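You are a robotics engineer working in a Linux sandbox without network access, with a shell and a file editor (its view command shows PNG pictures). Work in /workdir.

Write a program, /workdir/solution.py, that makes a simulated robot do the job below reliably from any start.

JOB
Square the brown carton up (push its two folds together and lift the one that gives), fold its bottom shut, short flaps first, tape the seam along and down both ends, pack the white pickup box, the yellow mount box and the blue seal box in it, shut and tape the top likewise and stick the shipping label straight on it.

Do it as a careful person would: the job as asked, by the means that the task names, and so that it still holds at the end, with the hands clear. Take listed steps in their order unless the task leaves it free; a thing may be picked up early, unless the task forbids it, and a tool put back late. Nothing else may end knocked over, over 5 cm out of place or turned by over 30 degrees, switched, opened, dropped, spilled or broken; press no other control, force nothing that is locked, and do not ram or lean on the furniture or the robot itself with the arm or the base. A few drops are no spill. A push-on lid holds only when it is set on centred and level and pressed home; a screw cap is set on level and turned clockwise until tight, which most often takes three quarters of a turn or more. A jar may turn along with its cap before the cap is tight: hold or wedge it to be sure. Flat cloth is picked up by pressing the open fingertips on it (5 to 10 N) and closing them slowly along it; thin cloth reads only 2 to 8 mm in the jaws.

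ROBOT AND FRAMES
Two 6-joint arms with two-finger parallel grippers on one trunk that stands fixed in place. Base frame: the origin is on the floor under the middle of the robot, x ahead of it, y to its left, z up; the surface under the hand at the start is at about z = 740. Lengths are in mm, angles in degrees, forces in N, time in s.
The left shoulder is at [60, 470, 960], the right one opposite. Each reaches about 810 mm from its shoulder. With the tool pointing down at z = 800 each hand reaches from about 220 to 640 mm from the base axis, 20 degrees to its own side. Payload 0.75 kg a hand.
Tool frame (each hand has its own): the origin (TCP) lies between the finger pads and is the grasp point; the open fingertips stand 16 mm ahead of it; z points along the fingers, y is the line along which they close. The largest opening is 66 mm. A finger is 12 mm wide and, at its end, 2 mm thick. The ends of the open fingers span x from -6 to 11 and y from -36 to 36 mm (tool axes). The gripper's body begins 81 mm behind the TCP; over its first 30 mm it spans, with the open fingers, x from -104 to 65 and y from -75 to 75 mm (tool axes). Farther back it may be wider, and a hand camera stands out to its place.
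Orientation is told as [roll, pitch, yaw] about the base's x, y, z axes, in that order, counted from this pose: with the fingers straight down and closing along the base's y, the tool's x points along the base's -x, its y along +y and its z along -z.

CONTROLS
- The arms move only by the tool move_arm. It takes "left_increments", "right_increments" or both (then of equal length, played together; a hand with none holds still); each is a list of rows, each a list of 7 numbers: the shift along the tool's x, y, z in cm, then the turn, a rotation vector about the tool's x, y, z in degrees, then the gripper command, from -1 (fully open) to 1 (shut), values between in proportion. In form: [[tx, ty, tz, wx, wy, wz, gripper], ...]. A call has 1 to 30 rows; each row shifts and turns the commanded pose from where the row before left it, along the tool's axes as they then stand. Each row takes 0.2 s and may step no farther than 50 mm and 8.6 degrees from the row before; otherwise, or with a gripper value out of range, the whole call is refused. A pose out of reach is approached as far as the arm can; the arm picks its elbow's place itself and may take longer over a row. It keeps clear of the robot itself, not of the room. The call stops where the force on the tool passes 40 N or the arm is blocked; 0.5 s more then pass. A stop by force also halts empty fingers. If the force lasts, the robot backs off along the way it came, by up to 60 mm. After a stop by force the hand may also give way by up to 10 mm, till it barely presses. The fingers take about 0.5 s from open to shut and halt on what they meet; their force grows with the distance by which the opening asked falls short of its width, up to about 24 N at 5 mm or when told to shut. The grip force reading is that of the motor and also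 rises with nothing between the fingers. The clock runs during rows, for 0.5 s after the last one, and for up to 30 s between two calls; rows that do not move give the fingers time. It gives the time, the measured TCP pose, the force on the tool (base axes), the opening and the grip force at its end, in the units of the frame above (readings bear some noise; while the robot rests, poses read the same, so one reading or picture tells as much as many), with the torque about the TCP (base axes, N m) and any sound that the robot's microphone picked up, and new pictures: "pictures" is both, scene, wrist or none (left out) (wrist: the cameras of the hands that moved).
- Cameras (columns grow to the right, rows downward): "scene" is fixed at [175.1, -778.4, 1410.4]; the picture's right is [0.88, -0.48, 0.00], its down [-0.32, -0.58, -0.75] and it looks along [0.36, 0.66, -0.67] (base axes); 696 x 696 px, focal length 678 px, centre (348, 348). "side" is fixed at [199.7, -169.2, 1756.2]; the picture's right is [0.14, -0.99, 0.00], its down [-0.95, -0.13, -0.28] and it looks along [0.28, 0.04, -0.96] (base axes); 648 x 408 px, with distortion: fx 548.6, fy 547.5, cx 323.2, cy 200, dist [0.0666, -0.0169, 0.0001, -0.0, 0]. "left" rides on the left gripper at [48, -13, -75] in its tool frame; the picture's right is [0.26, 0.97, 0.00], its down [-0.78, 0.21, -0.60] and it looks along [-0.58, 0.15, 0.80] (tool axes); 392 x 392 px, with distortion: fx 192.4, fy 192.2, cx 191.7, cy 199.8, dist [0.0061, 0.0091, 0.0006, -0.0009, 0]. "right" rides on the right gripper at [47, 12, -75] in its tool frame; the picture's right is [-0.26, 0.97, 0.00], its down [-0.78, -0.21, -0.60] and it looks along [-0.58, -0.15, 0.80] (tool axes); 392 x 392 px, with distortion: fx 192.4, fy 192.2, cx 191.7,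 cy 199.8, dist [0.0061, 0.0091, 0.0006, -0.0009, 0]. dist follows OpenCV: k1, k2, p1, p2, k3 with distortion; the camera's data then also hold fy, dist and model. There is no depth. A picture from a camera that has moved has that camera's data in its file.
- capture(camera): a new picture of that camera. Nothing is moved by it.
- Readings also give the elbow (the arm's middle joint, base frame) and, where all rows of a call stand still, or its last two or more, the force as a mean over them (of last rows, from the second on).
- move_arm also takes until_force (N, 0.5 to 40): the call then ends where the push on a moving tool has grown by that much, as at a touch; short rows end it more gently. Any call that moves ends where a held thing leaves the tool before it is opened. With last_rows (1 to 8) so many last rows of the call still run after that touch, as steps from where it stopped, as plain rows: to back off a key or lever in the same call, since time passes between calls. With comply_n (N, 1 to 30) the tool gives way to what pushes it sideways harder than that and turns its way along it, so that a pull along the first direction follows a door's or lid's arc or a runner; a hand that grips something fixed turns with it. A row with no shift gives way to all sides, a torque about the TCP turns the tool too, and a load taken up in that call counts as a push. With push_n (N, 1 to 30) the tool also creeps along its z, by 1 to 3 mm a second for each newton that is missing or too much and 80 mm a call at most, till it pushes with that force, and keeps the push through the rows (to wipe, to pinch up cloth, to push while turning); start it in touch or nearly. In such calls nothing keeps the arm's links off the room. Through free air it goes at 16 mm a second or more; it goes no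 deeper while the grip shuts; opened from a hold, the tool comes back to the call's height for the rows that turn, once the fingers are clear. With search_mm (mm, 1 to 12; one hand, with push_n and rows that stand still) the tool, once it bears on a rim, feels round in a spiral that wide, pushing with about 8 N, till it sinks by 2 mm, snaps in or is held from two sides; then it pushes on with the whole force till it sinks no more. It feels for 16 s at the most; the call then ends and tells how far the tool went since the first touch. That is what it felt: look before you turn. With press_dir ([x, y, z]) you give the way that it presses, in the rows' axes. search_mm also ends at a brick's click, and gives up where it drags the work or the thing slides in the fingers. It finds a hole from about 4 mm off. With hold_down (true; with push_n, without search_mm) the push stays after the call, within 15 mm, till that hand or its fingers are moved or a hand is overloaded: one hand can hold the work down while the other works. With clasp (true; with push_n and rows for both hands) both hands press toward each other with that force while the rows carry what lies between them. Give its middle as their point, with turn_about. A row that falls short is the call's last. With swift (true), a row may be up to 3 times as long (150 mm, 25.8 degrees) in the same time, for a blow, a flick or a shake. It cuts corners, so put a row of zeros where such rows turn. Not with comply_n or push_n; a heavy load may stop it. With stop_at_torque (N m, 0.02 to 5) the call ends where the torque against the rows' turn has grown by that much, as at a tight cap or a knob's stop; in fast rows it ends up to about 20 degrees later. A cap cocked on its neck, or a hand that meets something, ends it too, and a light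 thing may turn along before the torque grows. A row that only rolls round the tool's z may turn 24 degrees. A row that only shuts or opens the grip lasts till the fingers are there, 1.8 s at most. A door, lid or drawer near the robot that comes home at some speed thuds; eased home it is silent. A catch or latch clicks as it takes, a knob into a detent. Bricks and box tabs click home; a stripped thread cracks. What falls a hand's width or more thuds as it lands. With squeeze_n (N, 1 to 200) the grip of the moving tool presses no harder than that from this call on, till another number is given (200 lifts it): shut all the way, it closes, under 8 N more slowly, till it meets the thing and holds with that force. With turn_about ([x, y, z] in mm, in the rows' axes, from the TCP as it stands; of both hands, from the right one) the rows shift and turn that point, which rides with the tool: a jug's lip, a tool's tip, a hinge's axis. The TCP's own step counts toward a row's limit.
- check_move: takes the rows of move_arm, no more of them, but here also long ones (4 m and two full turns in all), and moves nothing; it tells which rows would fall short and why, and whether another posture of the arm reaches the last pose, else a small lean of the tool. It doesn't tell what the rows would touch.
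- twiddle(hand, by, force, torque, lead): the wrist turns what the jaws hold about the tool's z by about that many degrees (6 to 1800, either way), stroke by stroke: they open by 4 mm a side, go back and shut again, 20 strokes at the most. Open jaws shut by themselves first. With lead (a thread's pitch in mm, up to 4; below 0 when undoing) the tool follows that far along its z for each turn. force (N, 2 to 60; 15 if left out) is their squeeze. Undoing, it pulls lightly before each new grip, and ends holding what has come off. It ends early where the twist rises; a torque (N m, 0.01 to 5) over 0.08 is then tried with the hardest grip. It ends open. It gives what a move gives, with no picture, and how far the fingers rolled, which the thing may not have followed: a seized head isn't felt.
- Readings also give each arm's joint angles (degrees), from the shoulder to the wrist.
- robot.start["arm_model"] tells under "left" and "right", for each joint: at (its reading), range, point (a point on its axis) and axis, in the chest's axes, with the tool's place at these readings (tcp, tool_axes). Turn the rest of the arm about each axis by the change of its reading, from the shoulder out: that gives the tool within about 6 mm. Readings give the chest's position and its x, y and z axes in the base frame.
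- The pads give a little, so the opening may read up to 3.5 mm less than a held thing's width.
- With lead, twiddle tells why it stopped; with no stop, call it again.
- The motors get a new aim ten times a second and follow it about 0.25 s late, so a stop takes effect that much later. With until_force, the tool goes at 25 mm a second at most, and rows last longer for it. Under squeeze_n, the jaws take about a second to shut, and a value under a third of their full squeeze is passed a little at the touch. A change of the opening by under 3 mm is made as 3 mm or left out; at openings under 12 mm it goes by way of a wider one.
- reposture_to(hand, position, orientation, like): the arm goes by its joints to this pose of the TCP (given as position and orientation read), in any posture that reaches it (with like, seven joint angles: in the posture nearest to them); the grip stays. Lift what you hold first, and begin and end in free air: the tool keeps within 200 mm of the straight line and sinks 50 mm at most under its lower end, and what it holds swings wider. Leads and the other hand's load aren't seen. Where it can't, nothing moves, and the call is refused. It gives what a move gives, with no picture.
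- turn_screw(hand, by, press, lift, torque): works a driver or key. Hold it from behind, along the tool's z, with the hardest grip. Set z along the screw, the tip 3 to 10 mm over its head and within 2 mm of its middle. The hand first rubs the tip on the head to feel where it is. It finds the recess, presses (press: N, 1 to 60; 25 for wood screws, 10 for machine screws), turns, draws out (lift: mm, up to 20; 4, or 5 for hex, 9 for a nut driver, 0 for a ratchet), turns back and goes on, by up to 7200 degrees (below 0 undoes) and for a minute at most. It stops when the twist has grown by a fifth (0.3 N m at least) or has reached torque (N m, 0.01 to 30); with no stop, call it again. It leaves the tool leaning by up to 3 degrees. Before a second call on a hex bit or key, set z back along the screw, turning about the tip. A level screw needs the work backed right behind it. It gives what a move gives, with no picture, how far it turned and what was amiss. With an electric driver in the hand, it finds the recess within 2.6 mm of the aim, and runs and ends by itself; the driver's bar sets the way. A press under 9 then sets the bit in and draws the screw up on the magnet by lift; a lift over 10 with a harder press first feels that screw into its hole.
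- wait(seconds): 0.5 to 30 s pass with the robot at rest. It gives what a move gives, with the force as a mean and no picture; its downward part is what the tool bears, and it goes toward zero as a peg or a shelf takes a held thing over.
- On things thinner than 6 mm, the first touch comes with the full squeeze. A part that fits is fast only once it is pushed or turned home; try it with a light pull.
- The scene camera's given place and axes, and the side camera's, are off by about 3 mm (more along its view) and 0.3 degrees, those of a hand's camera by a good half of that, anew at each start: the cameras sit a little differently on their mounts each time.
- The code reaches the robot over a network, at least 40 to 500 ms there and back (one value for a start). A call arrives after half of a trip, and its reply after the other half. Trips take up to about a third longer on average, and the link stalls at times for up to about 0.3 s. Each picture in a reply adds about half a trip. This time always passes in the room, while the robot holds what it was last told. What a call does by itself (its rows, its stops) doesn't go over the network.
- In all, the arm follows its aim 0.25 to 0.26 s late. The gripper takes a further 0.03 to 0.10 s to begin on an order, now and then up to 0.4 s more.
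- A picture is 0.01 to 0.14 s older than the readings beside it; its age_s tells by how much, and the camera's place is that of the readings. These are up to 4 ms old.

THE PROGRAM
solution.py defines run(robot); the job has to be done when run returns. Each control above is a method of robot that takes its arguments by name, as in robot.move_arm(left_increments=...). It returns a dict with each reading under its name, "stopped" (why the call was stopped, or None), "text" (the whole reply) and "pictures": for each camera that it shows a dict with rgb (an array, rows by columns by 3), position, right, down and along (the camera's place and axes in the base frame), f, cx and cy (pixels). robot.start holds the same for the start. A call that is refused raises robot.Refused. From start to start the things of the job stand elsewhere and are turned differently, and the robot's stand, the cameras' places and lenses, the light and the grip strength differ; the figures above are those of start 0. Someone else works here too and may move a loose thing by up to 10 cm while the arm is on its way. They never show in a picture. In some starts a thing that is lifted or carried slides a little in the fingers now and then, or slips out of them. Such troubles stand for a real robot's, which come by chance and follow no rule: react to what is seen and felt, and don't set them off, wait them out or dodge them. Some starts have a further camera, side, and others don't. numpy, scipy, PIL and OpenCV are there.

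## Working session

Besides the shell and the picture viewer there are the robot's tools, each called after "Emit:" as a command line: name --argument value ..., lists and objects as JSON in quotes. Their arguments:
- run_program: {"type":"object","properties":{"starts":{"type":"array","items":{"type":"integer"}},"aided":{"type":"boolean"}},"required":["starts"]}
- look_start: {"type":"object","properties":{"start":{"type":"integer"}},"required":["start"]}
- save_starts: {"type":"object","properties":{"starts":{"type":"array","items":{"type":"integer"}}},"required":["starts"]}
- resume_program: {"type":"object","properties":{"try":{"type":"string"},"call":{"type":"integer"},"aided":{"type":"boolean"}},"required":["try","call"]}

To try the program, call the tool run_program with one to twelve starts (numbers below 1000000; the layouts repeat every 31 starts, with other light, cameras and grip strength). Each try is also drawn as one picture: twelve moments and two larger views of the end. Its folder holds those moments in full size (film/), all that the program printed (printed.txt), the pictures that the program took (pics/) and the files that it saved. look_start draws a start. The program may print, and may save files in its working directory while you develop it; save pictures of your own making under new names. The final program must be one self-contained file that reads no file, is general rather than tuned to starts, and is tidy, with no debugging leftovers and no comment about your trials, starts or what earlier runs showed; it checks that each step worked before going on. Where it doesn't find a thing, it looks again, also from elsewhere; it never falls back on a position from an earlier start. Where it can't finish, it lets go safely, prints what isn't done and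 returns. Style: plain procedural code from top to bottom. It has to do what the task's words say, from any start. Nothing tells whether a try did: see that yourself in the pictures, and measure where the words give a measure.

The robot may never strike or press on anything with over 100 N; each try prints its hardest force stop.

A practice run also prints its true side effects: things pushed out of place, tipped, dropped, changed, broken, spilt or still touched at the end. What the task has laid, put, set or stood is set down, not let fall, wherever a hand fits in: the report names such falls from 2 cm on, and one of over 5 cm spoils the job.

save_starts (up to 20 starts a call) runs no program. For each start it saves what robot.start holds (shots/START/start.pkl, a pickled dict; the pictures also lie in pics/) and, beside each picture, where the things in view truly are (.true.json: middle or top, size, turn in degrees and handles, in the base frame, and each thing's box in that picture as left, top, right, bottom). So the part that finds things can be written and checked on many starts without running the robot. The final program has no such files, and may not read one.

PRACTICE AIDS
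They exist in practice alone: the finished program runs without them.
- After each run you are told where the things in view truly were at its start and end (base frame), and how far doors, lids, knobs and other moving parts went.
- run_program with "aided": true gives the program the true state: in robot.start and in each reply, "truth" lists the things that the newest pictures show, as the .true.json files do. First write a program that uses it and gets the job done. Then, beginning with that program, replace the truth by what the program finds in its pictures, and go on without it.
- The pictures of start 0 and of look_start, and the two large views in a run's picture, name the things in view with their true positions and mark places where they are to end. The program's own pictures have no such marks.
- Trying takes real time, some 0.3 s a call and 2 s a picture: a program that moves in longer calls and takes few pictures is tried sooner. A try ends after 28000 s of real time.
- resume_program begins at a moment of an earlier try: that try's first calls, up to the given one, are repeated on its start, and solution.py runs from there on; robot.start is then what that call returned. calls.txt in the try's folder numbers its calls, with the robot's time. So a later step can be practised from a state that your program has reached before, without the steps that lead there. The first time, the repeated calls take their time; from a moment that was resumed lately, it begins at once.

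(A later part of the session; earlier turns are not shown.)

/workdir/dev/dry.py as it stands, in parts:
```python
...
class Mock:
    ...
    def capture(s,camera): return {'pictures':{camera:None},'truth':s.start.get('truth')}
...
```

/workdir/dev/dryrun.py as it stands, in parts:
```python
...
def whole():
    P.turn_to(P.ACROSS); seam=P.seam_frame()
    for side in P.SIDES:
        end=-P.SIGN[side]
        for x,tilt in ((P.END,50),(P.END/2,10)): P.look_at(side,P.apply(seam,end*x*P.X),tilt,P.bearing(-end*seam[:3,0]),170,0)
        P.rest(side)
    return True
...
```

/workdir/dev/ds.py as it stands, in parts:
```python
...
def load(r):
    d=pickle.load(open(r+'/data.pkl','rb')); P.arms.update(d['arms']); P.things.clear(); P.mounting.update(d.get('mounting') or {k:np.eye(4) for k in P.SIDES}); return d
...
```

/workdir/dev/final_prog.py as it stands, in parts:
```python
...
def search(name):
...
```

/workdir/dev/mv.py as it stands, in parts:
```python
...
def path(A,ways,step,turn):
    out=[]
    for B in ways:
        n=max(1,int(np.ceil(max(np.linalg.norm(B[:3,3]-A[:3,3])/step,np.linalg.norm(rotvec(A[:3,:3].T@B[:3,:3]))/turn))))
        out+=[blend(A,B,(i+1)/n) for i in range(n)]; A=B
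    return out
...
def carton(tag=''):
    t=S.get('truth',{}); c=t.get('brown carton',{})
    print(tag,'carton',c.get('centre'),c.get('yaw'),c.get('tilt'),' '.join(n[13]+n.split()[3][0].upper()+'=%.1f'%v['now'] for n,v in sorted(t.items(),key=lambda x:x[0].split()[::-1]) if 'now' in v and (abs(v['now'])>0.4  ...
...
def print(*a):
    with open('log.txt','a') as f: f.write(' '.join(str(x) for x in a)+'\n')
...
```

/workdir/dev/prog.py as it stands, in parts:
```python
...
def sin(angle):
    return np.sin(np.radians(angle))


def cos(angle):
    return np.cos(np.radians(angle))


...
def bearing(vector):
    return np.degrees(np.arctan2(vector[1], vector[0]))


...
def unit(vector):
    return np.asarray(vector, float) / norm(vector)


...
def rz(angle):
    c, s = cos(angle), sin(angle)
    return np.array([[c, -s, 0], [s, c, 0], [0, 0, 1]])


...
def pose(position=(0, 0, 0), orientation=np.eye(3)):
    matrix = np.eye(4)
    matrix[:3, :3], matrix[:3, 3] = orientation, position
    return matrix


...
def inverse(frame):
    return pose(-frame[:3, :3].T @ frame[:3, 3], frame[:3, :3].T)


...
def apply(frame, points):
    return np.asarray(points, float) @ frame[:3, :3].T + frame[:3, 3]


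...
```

View /tmp/a.png

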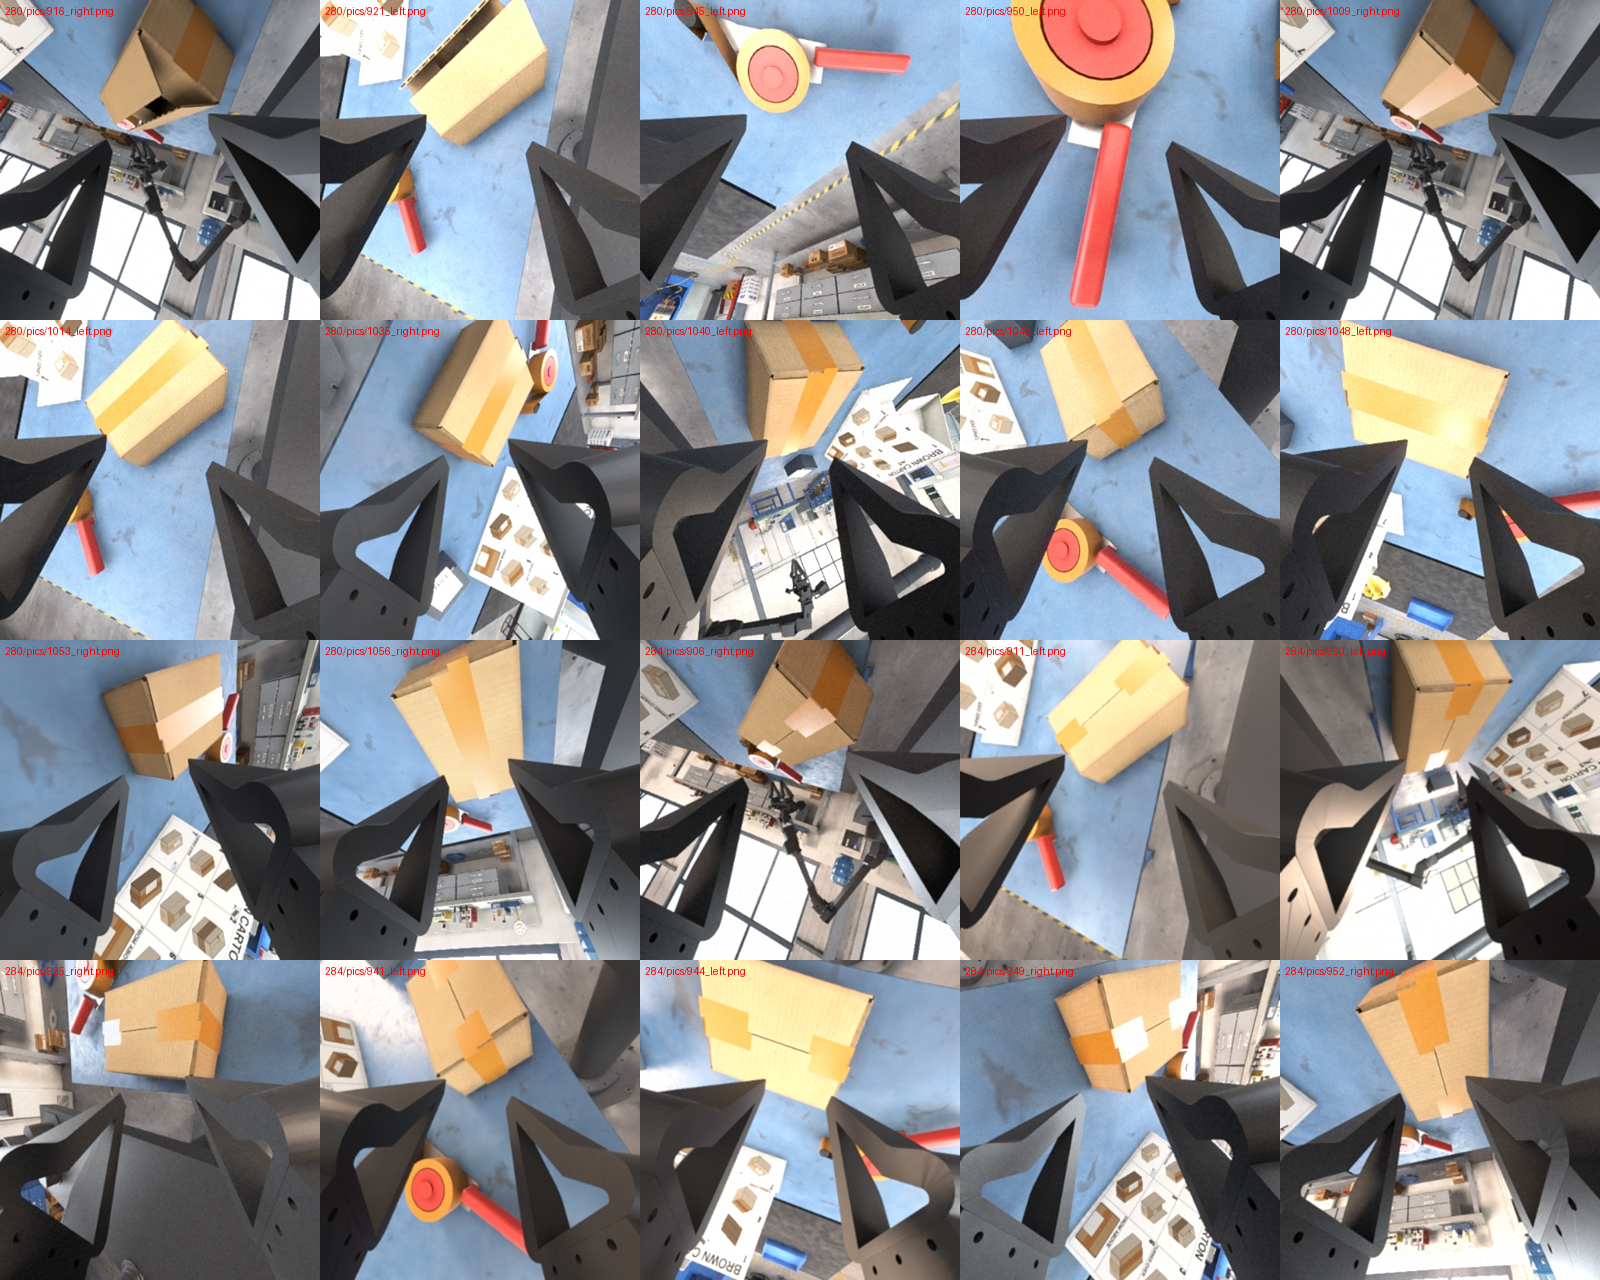

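View /tmp/c103.png

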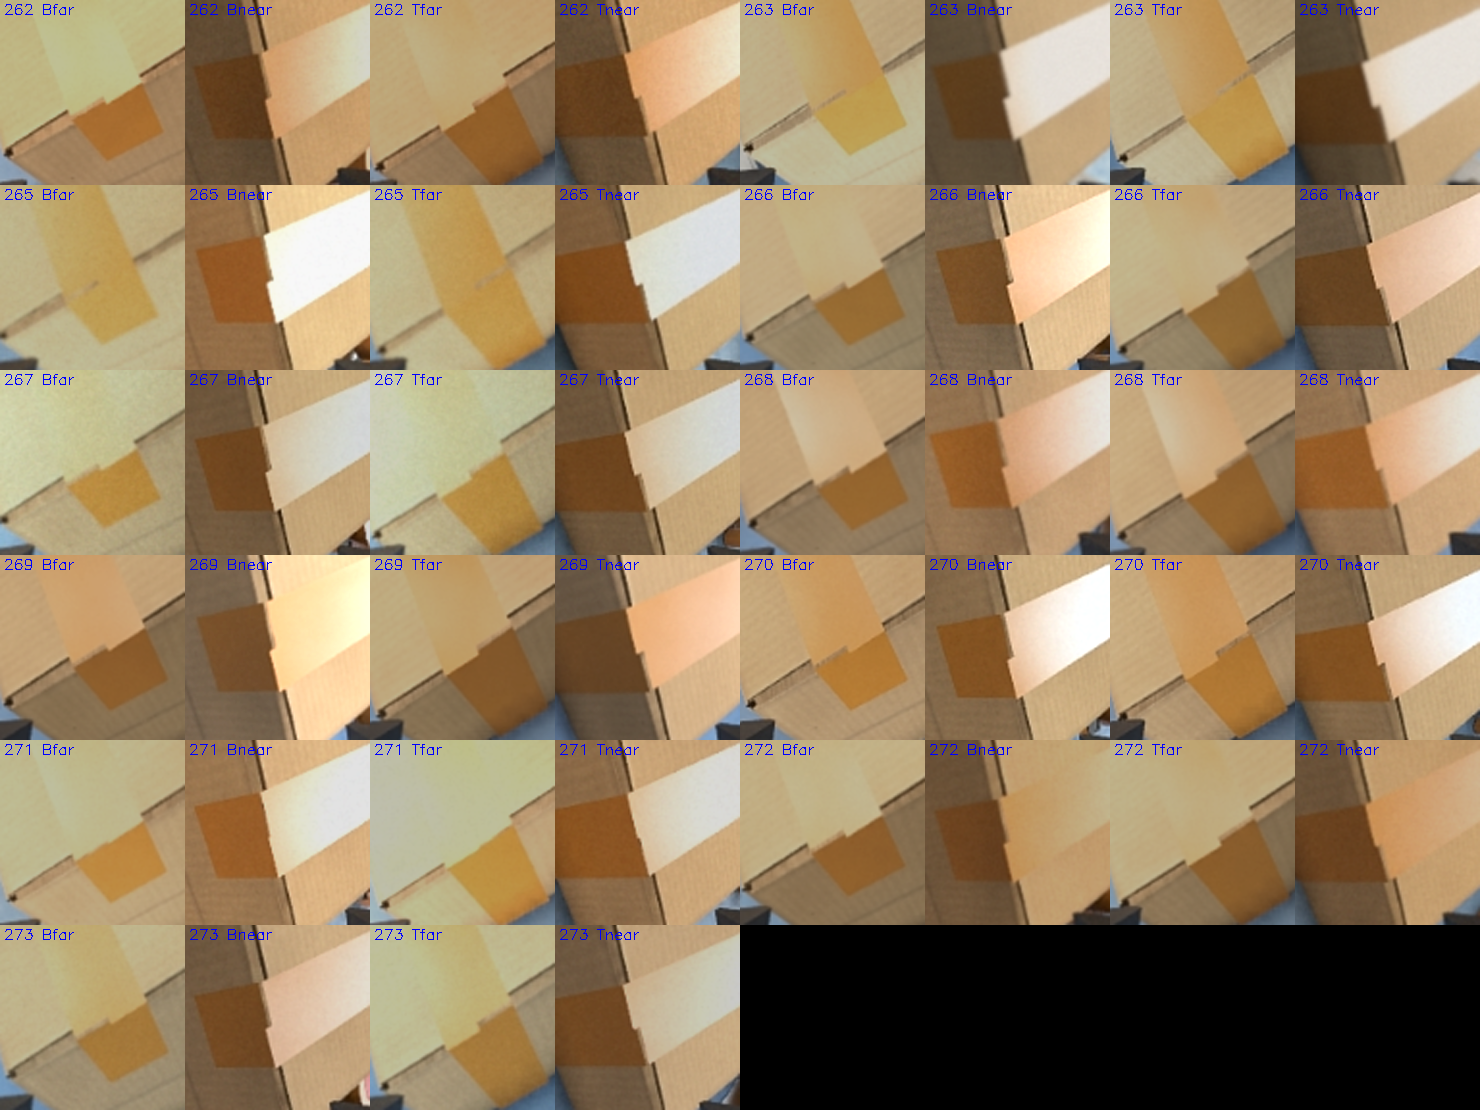

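```bash
cd /workdir
cat > solution.py <<'E'
import numpy as np, cv2
def run(robot):
    s=robot.start
    for k in('clock','left_position','left_orientation','left_force','left_torque','left_opening','left_gripper_force','right_position','right_force','stopped','heard'): print(k,s.get(k))
    for cam in('scene','left','right'):
        r=robot.capture(camera=cam); cv2.imwrite(f'm_{cam}.png',r['pictures'][cam]['rgb'][...,::-1])
        for t in r['truth']:
            if t['name'] in('red tape gun','brown carton') : print(cam,{k:v for k,v in t.items() if k not in('box',)})
E
```

```text
(no output)
```

Emit:
resume_program --try "108_start274" --call 792 --aided true

```text
start 274: the program ran to its end; ended at 1796 s after 3 calls; force stops 0; side effects: pack carton back top is still touched; pack carton front top is still touched; picture: runs/109_start274/film.png
truly, at the start (base frame, mm): white pickup box middle [380.0, -408.0, 757.0], turned 44.0 degrees; brown carton inside top [414.0, 39.0, 818.0], turned -90.0 degrees; yellow mount box middle [368.0, 284.0, 760.0], turned -10.0 degrees; blue seal box middle [388.0, 191.0, 755.0], turned 168.0 degrees; shipping label middle [490.0, -350.0, 815.0], turned -90.0 degrees; brown carton back bottom flap middle [370.0, -111.0, 751.0], turned to 0.0 degrees (shut 90.0, open 0.0); brown carton right bottom flap middle [374.0, -146.0, 744.0], turned to -0.0 degrees (shut 90.0, open 0.0); brown carton back wall middle [459.0, -111.0, 751.0], turned to 178.0 degrees (shut 90.0, open 0.0); brown carton left bottom flap middle [374.0, 74.0, 748.0], turned to 0.0 degrees (shut 90.0, open 0.0); brown carton right wall middle [458.0, -146.0, 744.0], turned to 2.0 degrees (shut 90.0, open 0.0); brown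 carton front bottom flap middle [370.0, 39.0, 742.0], turned to 0.0 degrees (shut 90.0, open 0.0); brown carton left wall middle [459.0, 74.0, 748.0], turned to 2.0 degrees (shut 90.0, open 0.0); brown carton back top flap middle [547.0, -111.0, 751.0], turned to 0.0 degrees (shut 90.0, open 0.0); brown carton right top flap middle [543.0, -146.0, 744.0], turned to -0.0 degrees (shut 90.0, open 0.0); brown carton left top flap middle [544.0, 74.0, 748.0], turned to 0.0 degrees (shut 90.0, open 0.0); red tape gun middle [524.0, 331.0, 769.0], turned -80.0 degrees
truly, at the end (base frame, mm): brown carton middle [449.0, -39.0, 792.0], turned -135.0 degrees; white pickup box middle [340.0, 4.0, 764.0], turned -135.0 degrees; brown carton inside top [395.0, 15.0, 748.0], turned -135.0 degrees; yellow mount box middle [379.0, -50.0, 767.0], turned 45.0 degrees; blue seal box middle [437.0, 51.0, 762.0], turned 44.0 degrees; shipping label middle [490.0, -350.0, 815.0], turned -90.0 degrees; brown carton left top flap middle [446.0, 64.0, 839.0], turned to 90.0 degrees (shut 90.0, open 0.0); brown carton front top flap middle [422.0, -12.0, 843.0], turned to 90.3 degrees (shut 90.0, open 0.0); brown carton back top flap middle [363.0, 38.0, 843.0], turned to 90.3 degrees (shut 90.0, open 0.0); brown carton left wall middle [472.0, 92.0, 792.0], turned to 87.4 degrees (shut 90.0, open 0.0); brown carton back wall middle [336.0, 65.0, 792.0], turned to 92.6 degrees (shut 90.0, open 0.0); brown carton left bottom flap middle [446.0, 64.0, 745.0], turned to 89.7 degrees (shut 90.0, open 0.0); brown carton right top flap middle [339.0, -38.0, 839.0], turned to 90.0 degrees (shut 90.0, open 0.0); brown carton front bottom flap middle [422.0, -12.0, 742.0], turned to 90.0 degrees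 (shut 90.0, open 0.0); brown carton back bottom flap middle [363.0, 38.0, 742.0], turned to 90.0 degrees (shut 90.0, open 0.0); brown carton right wall middle [313.0, -66.0, 792.0], turned to 87.4 degrees (shut 90.0, open 0.0)
truly, parts that move: brown carton back bottom flap turns from 90 (shut) to 0 (open) degrees: 0 at the start, -0.5 to 90.3 on the way, 90 at the end; brown carton right bottom flap turns from 90 (shut) to 0 (open) degrees: -0 at the start, -0 to 105.2 on the way, 89.7 at the end; brown carton back wall turns from 90 (shut) to 0 (open) degrees: 178 at the start, 45 to 178 on the way, 92.6 at the end; brown carton left bottom flap turns from 90 (shut) to 0 (open) degrees: 0 at the start, -0.6 to 101.5 on the way, 89.7 at the end; brown carton right wall turns from 90 (shut) to 0 (open) degrees: 2 at the start, 2 to 135 on the way, 87.4 at the end; brown carton front bottom flap turns from 90 (shut) to 0 (open) degrees: 0 at the start, -4.2 to 90.3 on the way, 90 at the end; brown carton left wall turns from 90 (shut) to 0 (open) degrees: 2 at the start, 2 to 135 on the way, 87.4 at the end; brown carton back top flap turns from 90 (shut) to 0 (open) degrees: 0 at the start, -33.5 to 90.3 on the way, 90.3 at the end
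clock 1794.5
left_position [297.0, -83.5, 1004.8]
left_orientation [-3.0, -51.9, -45.4]
left_force [-2.8, -3.9, -9.8]
left_torque [-0.7, 0.65, 0.02]
left_opening 23.6
left_gripper_force 32.9
right_position [438.9, 41.9, 870.8]
right_force [-1.5, -3.5, 16.8]
stopped None
heard None
scene {'name': 'brown carton', 'centre': [449.0, -40.0, 792.0], 'size': [220.0, 101.0, 4.0], 'yaw': -135.0, 'tilt': 90, 'foot_top_z': [742.0, 843.0]}
scene {'name': 'red tape gun', 'centre': [308.0, -109.0, 964.0], 'size': [307.0, 125.0, 58.0], 'yaw': -166.0, 'tilt': 81, 'foot_top_z': [799.0, 1129.0], 'handles': [[340.0, -89.0, 1051.0]]}
left {'name': 'brown carton', 'centre': [449.0, -39.0, 792.0], 'size': [220.0, 101.0, 4.0], 'yaw': -135.0, 'tilt': 90, 'foot_top_z': [742.0, 843.0]}
right {'name': 'brown carton', 'centre': [449.0, -39.0, 792.0], 'size': [220.0, 101.0, 4.0], 'yaw': -135.0, 'tilt': 90, 'foot_top_z': [742.0, 843.0]}
```

```bash
cd /workdir/runs/109_start274; ls; python3 - <<'E'
import sys; sys.path.insert(0,'/workdir/dev')
import prog as P, numpy as np, cv2
from scipy.spatial.transform import Rotation as Rot
np.set_printoptions(suppress=True,precision=0)
S=P.pose((392.5,13,841),P.rz(45))
c,h=P.apply(P.inverse(S),[[308,-109,964.],[340,-89,1051.]]); print(c,h,P.ROLLER,P.ROLLER_RADIUS,P.GUN_GRIP)
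C,H=np.array([0,0,29.]),np.array([-93,-20,29.])
for sg in(1,-1):
    zt=np.array([0,1,0])*P.sin(81)+sg*P.Z*P.cos(81)
    R,e=Rot.align_vectors([P.unit(h-c),zt],[P.unit(H-C),P.Z],[5,1]); R=R.as_matrix()
    print(sg,round(e,3),'roller',c+R@(P.ROLLER-C),'lean',P.bearing((-R[2,0],-R[0,0])),'grip',c+R@(P.GUN_GRIP-C))
print('tcp',P.apply(P.inverse(S),[297,-83.5,1004.8]))
a=[cv2.resize(cv2.imread(f'm_{n}.png'),(520,520)) for n in('scene','left','right')]; cv2.imwrite('/tmp/a.png',np.hstack(a))
E
cd /workdir/dev; W=150 ./l 102_start243 'roller' 200 | sed -n 1,18p
```

```text
calls.txt
film
film.png
m_left.png
m_right.png
m_scene.png
pics
printed.txt
solution.py
[-146.  -27.  123.] [-109.  -35.  210.] [142. -50.  29.] 12.0 [-48. -20.  24.]
1 0.05 roller [-123.   -9.  -24.] lean 10.755259401121352 grip [-117.  -36.  166.]
-1 0.213 roller [-123.  -25.  -26.] lean 10.929106045220621 grip [-118.  -35.  166.]
tcp [-136.   -1.  164.]
== 102_start243
389 775 roller [10 190 -45] [10 191 -43] [0 -0 -2] 
390 778 roller [10 109 -45] [9 113 -47] [1 -3 -0] 
391 779 roller [10 109 -45] [9 111 -47] [2 -4 1] 
392 780 roller [0 125 -40] [3 119 -40] [-0 -1 1] 
393 783 roller [-60 115 40] [-57 116 42] [-2 -1 -0] 
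394 786 roller [-160 0 40] [-161 1 43] [-1 -1 -2] 
395 788 roller [-155 0 -35] [-157 2 -45] [-0 -3 4] 
396 789 roller [-145 0 -52] [-144 -1 -54] [-1 -2 6] 
397 791 roller [-126 0 -52] [-125 -1 -51] [-1 -1 5] 
398 792 roller [-125 0 -30] [-122 0 -34] [-1 -1 8] rip
399 793 roller [-125 0 -8] [-120 -1 -7] [-1 -0 7] rip
400 796 roller [-125 0 16] [-111 -2 27] [-1 1 -1] rip
401 797 roller [-100 0 31] [-100 3 24] [0 -1 5] 
402 798 roller [-100 0 31] [-99 1 30] [-0 -2 6] 
403 799 roller [-98 0 16] [-98 -3 14] [0 0 0] 
404 800 roller [-98 0 16] [-96 -1 14] [-1 1 0] 
407 806 roller [-30 0 14] [-21 -0 15] [-4 1 0] rip, rip
```

View /tmp/a.png

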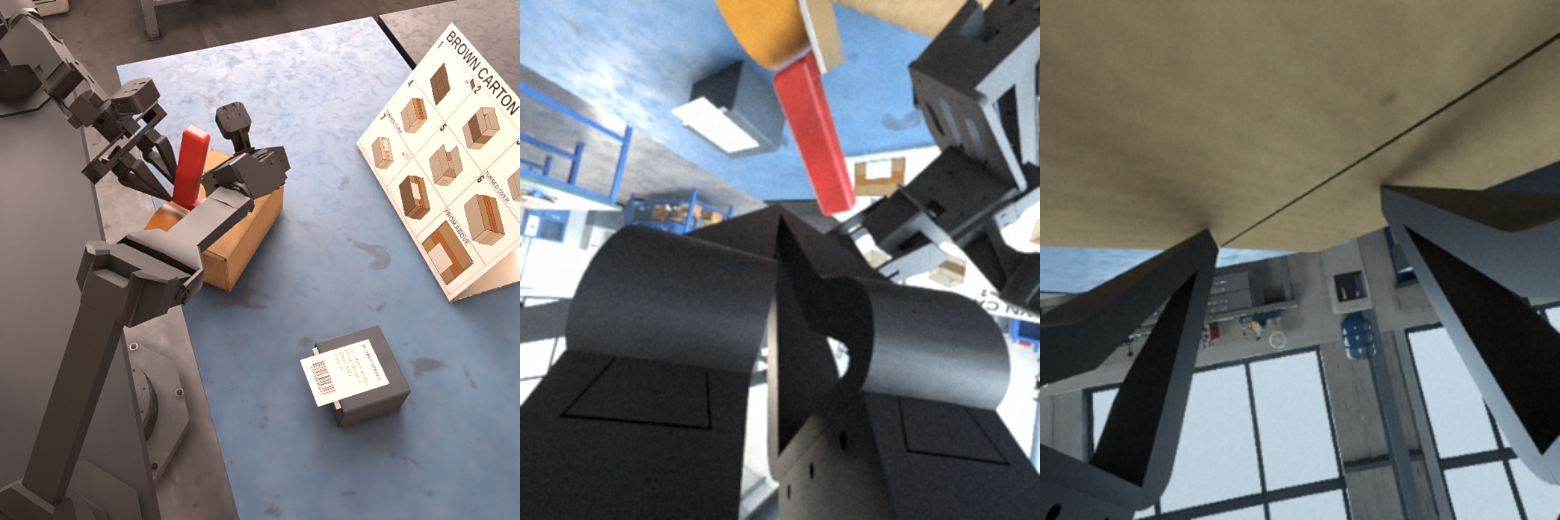

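Emit:
resume_program --try "108_start274" --call 786 --aided true

```text
start 274: the program ran to its end; ended at 1787 s after 3 calls; force stops 0; side effects: pack carton back top is still touched; pack carton front top is still touched; pack gun is still touched; picture: runs/110_start274/film.png
truly, at the start (base frame, mm): white pickup box middle [380.0, -408.0, 757.0], turned 44.0 degrees; brown carton inside top [414.0, 39.0, 818.0], turned -90.0 degrees; yellow mount box middle [368.0, 284.0, 760.0], turned -10.0 degrees; blue seal box middle [388.0, 191.0, 755.0], turned 168.0 degrees; shipping label middle [490.0, -350.0, 815.0], turned -90.0 degrees; brown carton back bottom flap middle [370.0, -111.0, 751.0], turned to 0.0 degrees (shut 90.0, open 0.0); brown carton right bottom flap middle [374.0, -146.0, 744.0], turned to -0.0 degrees (shut 90.0, open 0.0); brown carton back wall middle [459.0, -111.0, 751.0], turned to 178.0 degrees (shut 90.0, open 0.0); brown carton left bottom flap middle [374.0, 74.0, 748.0], turned to 0.0 degrees (shut 90.0, open 0.0); brown carton right wall middle [458.0, -146.0, 744.0], turned to 2.0 degrees (shut 90.0, open 0.0); brown carton front bottom flap middle [370.0, 39.0, 742.0], turned to 0.0 degrees (shut 90.0, open 0.0); brown carton left wall middle [459.0, 74.0, 748.0], turned to 2.0 degrees (shut 90.0, open 0.0); brown carton back top flap middle [547.0, -111.0, 751.0], turned to 0.0 degrees (shut 90.0, open 0.0); brown carton right top flap middle [543.0, -146.0, 744.0], turned to -0.0 degrees (shut 90.0, open 0.0); brown carton left top flap middle [544.0, 74.0, 748.0], turned to 0.0 degrees (shut 90.0, open 0.0); red tape gun middle [524.0, 331.0, 769.0], turned -80.0 degrees
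truly, at the end (base frame, mm): brown carton middle [449.0, -40.0, 792.0], turned -135.0 degrees; white pickup box middle [340.0, 3.0, 764.0], turned -135.0 degrees; brown carton inside top [395.0, 15.0, 748.0], turned -135.0 degrees; yellow mount box middle [379.0, -51.0, 767.0], turned 45.0 degrees; blue seal box middle [437.0, 51.0, 762.0], turned 45.0 degrees; shipping label middle [490.0, -350.0, 815.0], turned -90.0 degrees; brown carton left top flap middle [446.0, 63.0, 839.0], turned to 90.0 degrees (shut 90.0, open 0.0); brown carton front top flap middle [422.0, -13.0, 843.0], turned to 90.3 degrees (shut 90.0, open 0.0); brown carton back top flap middle [363.0, 37.0, 843.0], turned to 90.3 degrees (shut 90.0, open 0.0); red tape gun middle [277.0, -126.0, 939.0], turned 166.0 degrees; brown carton left wall middle [471.0, 92.0, 792.0], turned to 87.5 degrees (shut 90.0, open 0.0); brown carton back wall middle [336.0, 64.0, 792.0], turned to 92.5 degrees (shut 90.0, open 0.0); brown carton left bottom flap middle [446.0, 63.0, 745.0], turned to 89.7 degrees (shut 90.0, open 0.0); brown carton right top flap middle [339.0, -39.0, 839.0], turned to 90.0 degrees (shut 90.0, open 0.0); brown carton front bottom flap middle [422.0, -13.0, 742.0], turned to 90.0 degrees (shut 90.0, open 0.0); brown carton back bottom flap middle [363.0, 37.0, 742.0], turned to 90.0 degrees (shut 90.0, open 0.0)
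truly, parts that move: brown carton back bottom flap turns from 90 (shut) to 0 (open) degrees: 0 at the start, -0.5 to 90.3 on the way, 90 at the end; brown carton right bottom flap turns from 90 (shut) to 0 (open) degrees: -0 at the start, -0 to 105.2 on the way, 89.7 at the end; brown carton back wall turns from 90 (shut) to 0 (open) degrees: 178 at the start, 45 to 178 on the way, 92.5 at the end; brown carton left bottom flap turns from 90 (shut) to 0 (open) degrees: 0 at the start, -0.6 to 101.5 on the way, 89.7 at the end; brown carton right wall turns from 90 (shut) to 0 (open) degrees: 2 at the start, 2 to 135 on the way, 87.5 at the end; brown carton front bottom flap turns from 90 (shut) to 0 (open) degrees: 0 at the start, -4.2 to 90.3 on the way, 90 at the end; brown carton left wall turns from 90 (shut) to 0 (open) degrees: 2 at the start, 2 to 135 on the way, 87.5 at the end; brown carton back top flap turns from 90 (shut) to 0 (open) degrees: 0 at the start, -33.5 to 90.3 on the way, 90.3 at the end
clock 1785.4
left_position [270.7, -105.8, 983.4]
left_orientation [-7.9, -52.3, -41.4]
left_force [0.3, -7.1, -2.6]
left_torque [0.33, -0.08, 0.17]
left_opening 21.7
left_gripper_force 32.9
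right_position [438.9, 41.8, 870.8]
right_force [-1.9, -4.2, 17.1]
stopped None
heard None
scene {'name': 'brown carton', 'centre': [449.0, -40.0, 792.0], 'size': [220.0, 101.0, 4.0], 'yaw': -135.0, 'tilt': 90, 'foot_top_z': [742.0, 843.0]}
scene {'name': 'red tape gun', 'centre': [277.0, -126.0, 939.0], 'size': [307.0, 125.0, 58.0], 'yaw': 166.0, 'tilt': 80, 'foot_top_z': [778.0, 1101.0], 'handles': [[307.0, -119.0, 1029.0]]}
left {'name': 'brown carton', 'centre': [449.0, -40.0, 792.0], 'size': [220.0, 101.0, 4.0], 'yaw': -135.0, 'tilt': 90, 'foot_top_z': [742.0, 843.0]}
left {'name': 'red tape gun', 'centre': [277.0, -126.0, 939.0], 'size': [307.0, 125.0, 58.0], 'yaw': 166.0, 'tilt': 80, 'foot_top_z': [777.0, 1101.0], 'handles': [[307.0, -119.0, 1029.0]]}
right {'name': 'brown carton', 'centre': [449.0, -40.0, 792.0], 'size': [220.0, 101.0, 4.0], 'yaw': -135.0, 'tilt': 90, 'foot_top_z': [742.0, 843.0]}
right {'name': 'red tape gun', 'centre': [277.0, -126.0, 939.0], 'size': [307.0, 125.0, 58.0], 'yaw': 166.0, 'tilt': 80, 'foot_top_z': [777.0, 1101.0], 'handles': [[307.0, -119.0, 1029.0]]}
```

```bash
cd /workdir; cp bak/final_108.py solution.py; ls -la --time-style=full-iso runs/110_start274 runs/109_start274 | cut -c30-; cd runs/110_start274; python3 - <<'E'
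import sys; sys.path.insert(0,'/workdir/dev')
import prog as P, numpy as np, cv2
from scipy.spatial.transform import Rotation as Rot
np.set_printoptions(suppress=True,precision=0)
S=P.pose((392.5,13,841),P.rz(45))
c,h=P.apply(P.inverse(S),[[277,-126,939.],[307,-119,1029.]]); print(c,h)
C,H=np.array([0,0,29.]),np.array([-93,-20,29.])
for sg in(1,-1):
    zt=np.array([0,1,0])*P.sin(80)+sg*P.Z*P.cos(80)
    R,e=Rot.align_vectors([P.unit(h-c),zt],[P.unit(H-C),P.Z],[5,1]); R=R.as_matrix()
    print(sg,round(e,3),'roller',c+R@(P.ROLLER-C),'lean',P.bearing((-R[2,0],-R[0,0])),'grip',c+R@(P.GUN_GRIP-C))
print('tcp',P.apply(P.inverse(S),[270.7,-105.8,983.4]))
a=[cv2.resize(cv2.imread(f'm_{n}.png'),(600,600)) for n in('scene','left')]; cv2.imwrite('/tmp/a.png',np.hstack(a))
E
```

```text
 4096 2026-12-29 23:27:18.038579599 +0000 .
12288 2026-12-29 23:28:35.594576116 +0000 ..
17458 1970-01-01 00:00:00.000000000 +0000 calls.txt
 4096 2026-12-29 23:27:17.998579601 +0000 film
51436 1970-01-01 00:00:00.000000000 +0000 film.png
59877 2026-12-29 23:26:08.246582734 +0000 m_left.png
16806 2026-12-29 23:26:10.014582654 +0000 m_right.png
09059 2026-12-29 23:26:06.066582831 +0000 m_scene.png
 4096 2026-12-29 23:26:09.996088468 +0000 pics
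  921 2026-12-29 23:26:10.014582654 +0000 printed.txt
  535 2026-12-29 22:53:47.066918756 +0000 solution.py



 4096 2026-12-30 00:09:00.834467201 +0000 .
12288 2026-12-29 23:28:35.594576116 +0000 ..
17326 1970-01-01 00:00:00.000000000 +0000 calls.txt
 4096 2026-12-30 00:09:00.806467203 +0000 film
46698 1970-01-01 00:00:00.000000000 +0000 film.png
60561 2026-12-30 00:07:45.298470594 +0000 m_left.png
19380 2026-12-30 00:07:47.214470508 +0000 m_right.png
07252 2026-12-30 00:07:43.066470694 +0000 m_scene.png
 4096 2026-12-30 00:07:47.198020755 +0000 pics
 1300 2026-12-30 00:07:47.214470508 +0000 printed.txt
  535 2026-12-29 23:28:35.604749008 +0000 solution.py
[-180.  -17.   98.] [-154.  -33.  188.]
1 0.004 roller [-139.    9.  -44.] lean 3.8884252355644975 grip [-157.  -30.  143.]
-1 0.309 roller [-140.   -6.  -46.] lean 4.188893738604312 grip [-157.  -28.  144.]
tcp [-170.    2.  142.]
```

View /tmp/a.png

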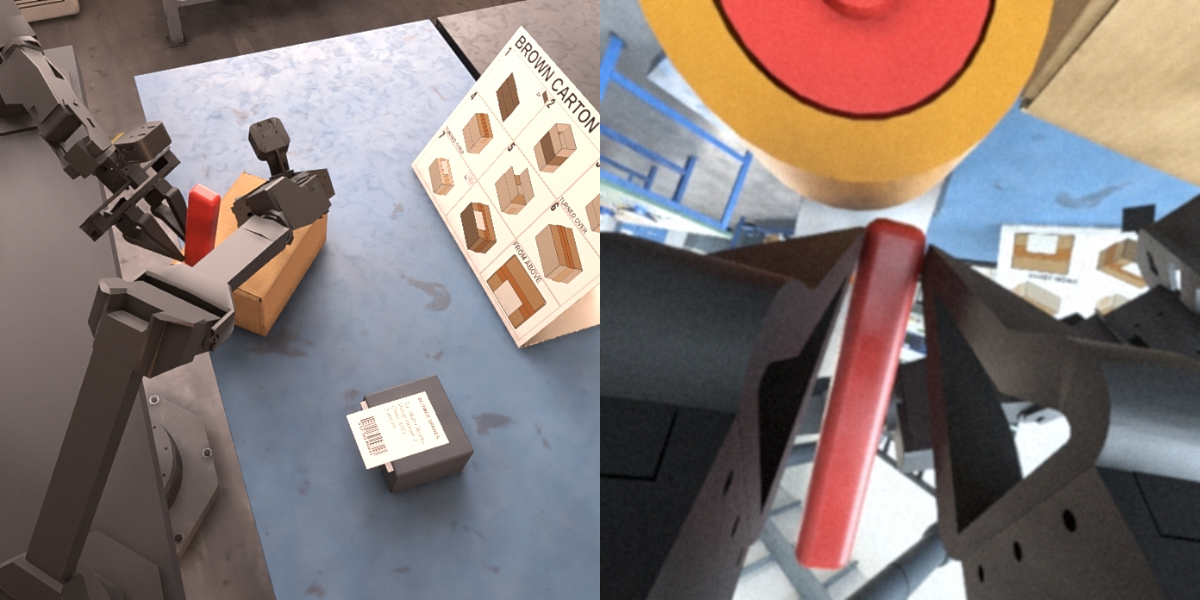

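```bash
cd /workdir; grep -l TRUE runs/*/log.txt | tail -12 | tr '\n' ' '; echo; for f in $(grep -l TRUE runs/*/log.txt | tail -8); do echo $f; grep TRUE $f | sed -n '1,12p' | cut -c1-130; done | head -70
```

```text
runs/084_start7/log.txt runs/085_start7/log.txt runs/087_start5/log.txt runs/089_start5/log.txt 
runs/084_start7/log.txt
366 712 r [-51 175 -45]  TRUE [-46 117 -38] l-2 tilt 108 o21.8 K [-3 8]
368 715 r [-50 112 -45]  TRUE [-45 116 -44] l-2 tilt 87 o21.8 K [-3 7]
370 716 r [-50 106 -45]  TRUE [-44 118 -42] l-2 tilt 86 o21.8 K [-3 6]
372 719 r [-107 124 -44]  TRUE [-102 135 -42] l-2 tilt 85 o21.8 K [-3 6]
374 721 r [-158 113 -39]  TRUE [-151 125 -37] l-3 tilt 86 o21.8 K [-3 6]
376 724 r [-160 2 -27]  TRUE [-157 14 -24] l-2 tilt 86 o21.8 K [-3 6]
378 725 r [-143 -1 -62]  TRUE [-139 10 -59] l-2 tilt 85 o21.8 K [-3 6]
380 727 r [-140 2 -58]  TRUE [-136 13 -54] l-3 tilt 85 o21.8 K [-3 6]
382 728 r [-141 -0 -49]  TRUE [-136 11 -46] l-3 tilt 85 o21.8 K [-3 6]
384 730 r [-112 -6 -50]  TRUE [-125 5 -52] l1 tilt 85 o22.8 K [-3 6]
386 732 r [-102 -1 -32] rip TRUE [-124 11 -34] l4 tilt 85 o23.5 K [-3 6]
388 734 r [-101 0 -11]  TRUE [-126 11 -15] l5 tilt 85 o23.7 K [-3 6]
runs/085_start7/log.txt
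366 711 r [-52 166 -43]  TRUE [-47 117 -39] l-2 tilt 105 o21.8 K [-3 8]
368 714 r [-49 113 -46]  TRUE [-44 115 -46] l-2 tilt 87 o21.8 K [-3 7]
370 716 r [-49 110 -46]  TRUE [-43 118 -45] l-2 tilt 86 o21.8 K [-3 6]
372 718 r [-107 123 -44]  TRUE [-102 132 -43] l-2 tilt 86 o21.8 K [-3 6]
374 720 r [-165 114 -40]  TRUE [-160 123 -38] l-2 tilt 86 o21.8 K [-3 6]
376 723 r [-164 2 -26]  TRUE [-160 11 -25] l4 tilt 86 o21.8 K [-3 6]
378 725 r [-144 -1 -62]  TRUE [-140 8 -61] l4 tilt 85 o21.8 K [-3 6]
380 726 r [-141 3 -58]  TRUE [-137 12 -58] l3 tilt 85 o21.8 K [-3 6]
382 727 r [-143 -2 -46]  TRUE [-137 7 -45] l3 tilt 86 o21.8 K [-3 6]
384 728 r [-144 -3 -49]  TRUE [-137 6 -49] l3 tilt 86 o21.8 K [-3 6]
386 730 r [-141 1 -57]  TRUE [-135 10 -55] l3 tilt 85 o21.8 K [-3 6]
runs/087_start5/log.txt
1109 2314 r [-51 165 -42]  TRUE [-46 116 -40] l-2 tilt 104 o21.8 K [-1 -4]
1111 2317 r [-48 112 -47]  TRUE [-43 103 -50] l-2 tilt 91 o21.8 K [-1 -4]
1113 2319 r [-49 110 -46]  TRUE [-44 103 -48] l-2 tilt 91 o21.8 K [-1 -4]
1115 2321 r [-103 119 -41]  TRUE [-98 114 -43] l-3 tilt 91 o21.8 K [-1 -4]
1117 2324 r [-156 108 -34]  TRUE [-139 76 -32] l-7 tilt 99 o22.4 K [-1 -4]
1119 2327 r [-173 6 -33]  TRUE [-163 -24 -35] l2 tilt 97 o22.1 K [-1 -4]
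1121 2329 r [-147 5 -62]  TRUE [-139 -26 -65] l2 tilt 97 o22.1 K [-1 -4]
1123 2330 r [-142 2 -58]  TRUE [-133 -26 -62] l2 tilt 96 o22.1 K [-1 -4]
1125 2333 r [-123 -5 -51]  TRUE [-123 -34 -56] l5 tilt 97 o22.1 K [-1 -4]
1127 2334 r [-123 -0 -33]  TRUE [-122 -35 -37] l7 tilt 99 o22.8 K [-1 -4]
1129 2336 r [-125 -2 -10]  TRUE [-123 -38 -15] l8 tilt 99 o23.1 K [-1 -4]
1131 2339 r [-125 -5 -37]  TRUE [-122 -41 -42] l8 tilt 100 o23.1 K [-1 -4]
runs/089_start5/log.txt
403 823 r [11 190 -43]  TRUE [16 139 -39] l-2 tilt 105 o21.8 K [-0 3]
405 827 r [11 115 -46]  TRUE [17 109 -46] l-3 tilt 89 o21.8 K [-0 1]
407 828 r [11 110 -46]  TRUE [18 111 -45] l-3 tilt 87 o21.8 K [0 1]
409 830 r [-2 119 -39]  TRUE [2 121 -39] l-2 tilt 88 o21.8 K [0 1]
411 834 r [-57 115 41]  TRUE [-50 117 42] l-3 tilt 88 o21.8 K [0 1]
413 837 r [-161 2 42]  TRUE [-155 5 42] l3 tilt 87 o21.8 K [0 1]
415 839 r [-156 1 -43]  TRUE [-151 4 -43] l3 tilt 87 o21.8 K [0 1]
417 841 r [-144 -1 -54]  TRUE [-139 3 -55] l3 tilt 87 o21.8 K [0 1]
419 843 r [-122 -4 -52]  TRUE [-120 -0 -53] l5 tilt 87 o22.1 K [0 1]
421 845 r [-125 -1 -35]  TRUE [-120 -1 -37] l7 tilt 88 o23.1 K [0 1]
423 847 r [-127 -2 -8] rip TRUE [-122 -1 -9] l9 tilt 88 o23.4 K [0 1]
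425 850 r [-127 -1 -47]  TRUE [-121 -1 -50] l8 tilt 88 o23.4 K [0 1]
```

```bash
cd /workdir/dev; cat > /tmp/op.py <<'E'
import sys,pickle,glob,re,numpy as np
sys.path.insert(0,'/workdir/dev')
import h
P=h.P
for f in sorted(sum([glob.glob(f'/workdir/runs/{r}_*/data.pkl') for r in sys.argv[1:]],[])):
    d=pickle.load(open(f,'rb')); R={c:r for c,n,tag,r,s in d['log']}
    L=[l for l in open(f.replace('data.pkl','log.txt')) if ' roller ' in l]
    passes=[]
    for l in L:
        if '[10 190 -45]' in l.split('] [')[0]+']' and (not passes or len(passes[-1])>6): passes.append([])
        passes[-1].append(l)
    for p in passes:
        i=max(k for k,l in enumerate(p) if 'roller [-145 0 -52]' in l); j=next(k for k,l in enumerate(p) if k>i and re.search(r'roller \[-?\d+ 0 16\]',l))
        print(f.split('/')[3][:12].ljust(12),'F%.0f'%R[int(p[i].split()[0])]['left_gripper_force'],' '.join('%.1f%s'%(R[int(l.split()[0])]['left_opening'],'r'*('rip' in l)) for l in p[i:j+1]))
E
python3 /tmp/op.py 098 102
```

```text
098_start113 F23 21.8 22.1 22.4r 22.7r 21.8
098_start113 F23 21.8 22.1 22.4r 22.4 23.0r 23.0 23.0r 23.0 23.7r 23.4 23.7r 24.0r 24.3r 21.8
098_start114 F32 21.6 21.9 21.9r 22.4r 21.6
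098_start114 F32 21.9 21.9r 22.4r 22.4 22.7r 22.7 23.0r 23.2r 23.2r 21.6r
098_start125 F33 21.7 21.7r 21.9r 22.0r 21.7r
098_start125 F33 21.7 21.7 21.9r 22.0r 21.7r
098_start222 F33 21.6 21.6 21.9r 21.9r 21.6
098_start222 F33 21.6 21.6r 21.9r 21.9r 21.9
098_start230 F33 21.8 21.8 21.8r 22.0r 21.8
098_start230 F33 21.8 21.8r 22.0r 22.1r 21.8r
098_start233 F22 21.8 22.1 22.6 23.1 23.1 23.4r 23.8r 21.8
098_start233 F22 21.8 22.2 22.9 22.9 23.4 23.2r 23.8r 23.8r 24.1r 21.8
098_start237 F34 21.8 21.8 22.0r 22.0r 21.8r
098_start237 F33 21.8 21.8r 22.0r 22.0r 21.8
098_start29  F22 21.8 22.1 22.6 23.3 23.3 23.3r 23.8r 21.8
098_start29  F22 21.8 22.1 22.8 23.0 23.3r 23.5r 23.5 23.8r 23.5 24.0r 24.7r 21.8
098_start53  F25 21.7 22.0 22.4r 22.8r 21.7
098_start53  F24 21.7 22.0r 22.4r 22.4 22.8r 22.8 23.1r 23.1 23.4r 23.1 23.8r 24.1r 21.7r
098_start54  F21 21.8 22.1 22.4 23.0r 23.0 23.5r 23.8r 21.8
098_start54  F21 21.8 22.1 22.7r 23.0 23.2r 23.5 23.5r 23.5 24.1r 23.8 24.1r 24.1 24.6r 21.8
102_start243 F30 21.8 21.8 22.0r 22.0r 21.8r
102_start243 F29 21.8 21.8r 22.0r 22.0r 21.8r
102_start245 F31 21.7 21.7 22.0r 22.3r 21.7
102_start245 F31 21.7 22.0 22.0r 22.0r 22.0r 21.7
102_start245 F31 21.7 21.7r 22.3r 22.3 22.6r 22.6 22.9r 23.2r 23.2r 21.7
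102_start247 F33 21.7 21.7 21.8r 22.1r 21.7
102_start247 F33 21.8 22.0r 22.0r 22.1r 21.8
102_start253 F28 21.7 21.7 22.0r 22.3r 21.7
102_start253 F28 21.7 22.0 22.0r 22.3r 21.7
102_start254 F32 21.6 21.6 21.9r 22.1r 21.6r
102_start254 F33 21.9 21.9 22.1r 22.3r 21.6r
102_start255 F26 21.6 22.0 22.0r 22.4r 21.6
102_start255 F25 21.6 22.0 22.0r 22.4r 21.6
102_start256 F32 21.8 21.8 22.1r 22.1r 21.8r
102_start256 F32 21.8 21.8r 22.1r 22.1 22.4r 22.4 22.8r 22.8r 23.1r 21.8
102_start257 F33 21.6 21.6 21.8r 22.1r 21.6
102_start257 F33 21.6 21.8r 22.1r 22.1r 22.1r 21.6
102_start258 F33 21.7 21.7 21.8r 22.1r 21.7
102_start258 F33 21.7 21.8r 21.8r 22.0r 21.7
102_start259 F25 21.8 22.0 22.0r 22.5r 21.8r
102_start259 F25 21.8 22.0 22.2r 22.8r 21.8r
102_start260 F33 21.6 21.6 21.8r 22.1r 21.6r
102_start260 F33 21.6 21.6r 21.8r 21.8 22.1r 22.1 22.1r 22.6 22.6 22.6r 22.9 22.9 22.9r 23.1r 21.6r
102_start261 F29 21.7 21.7 22.0r 22.4r 21.7
102_start261 F29 21.7 21.7r 22.0r 22.0 22.0r 22.4 22.8r 22.8 23.2r 23.2 23.2r 23.6 23.6r 21.7r
```

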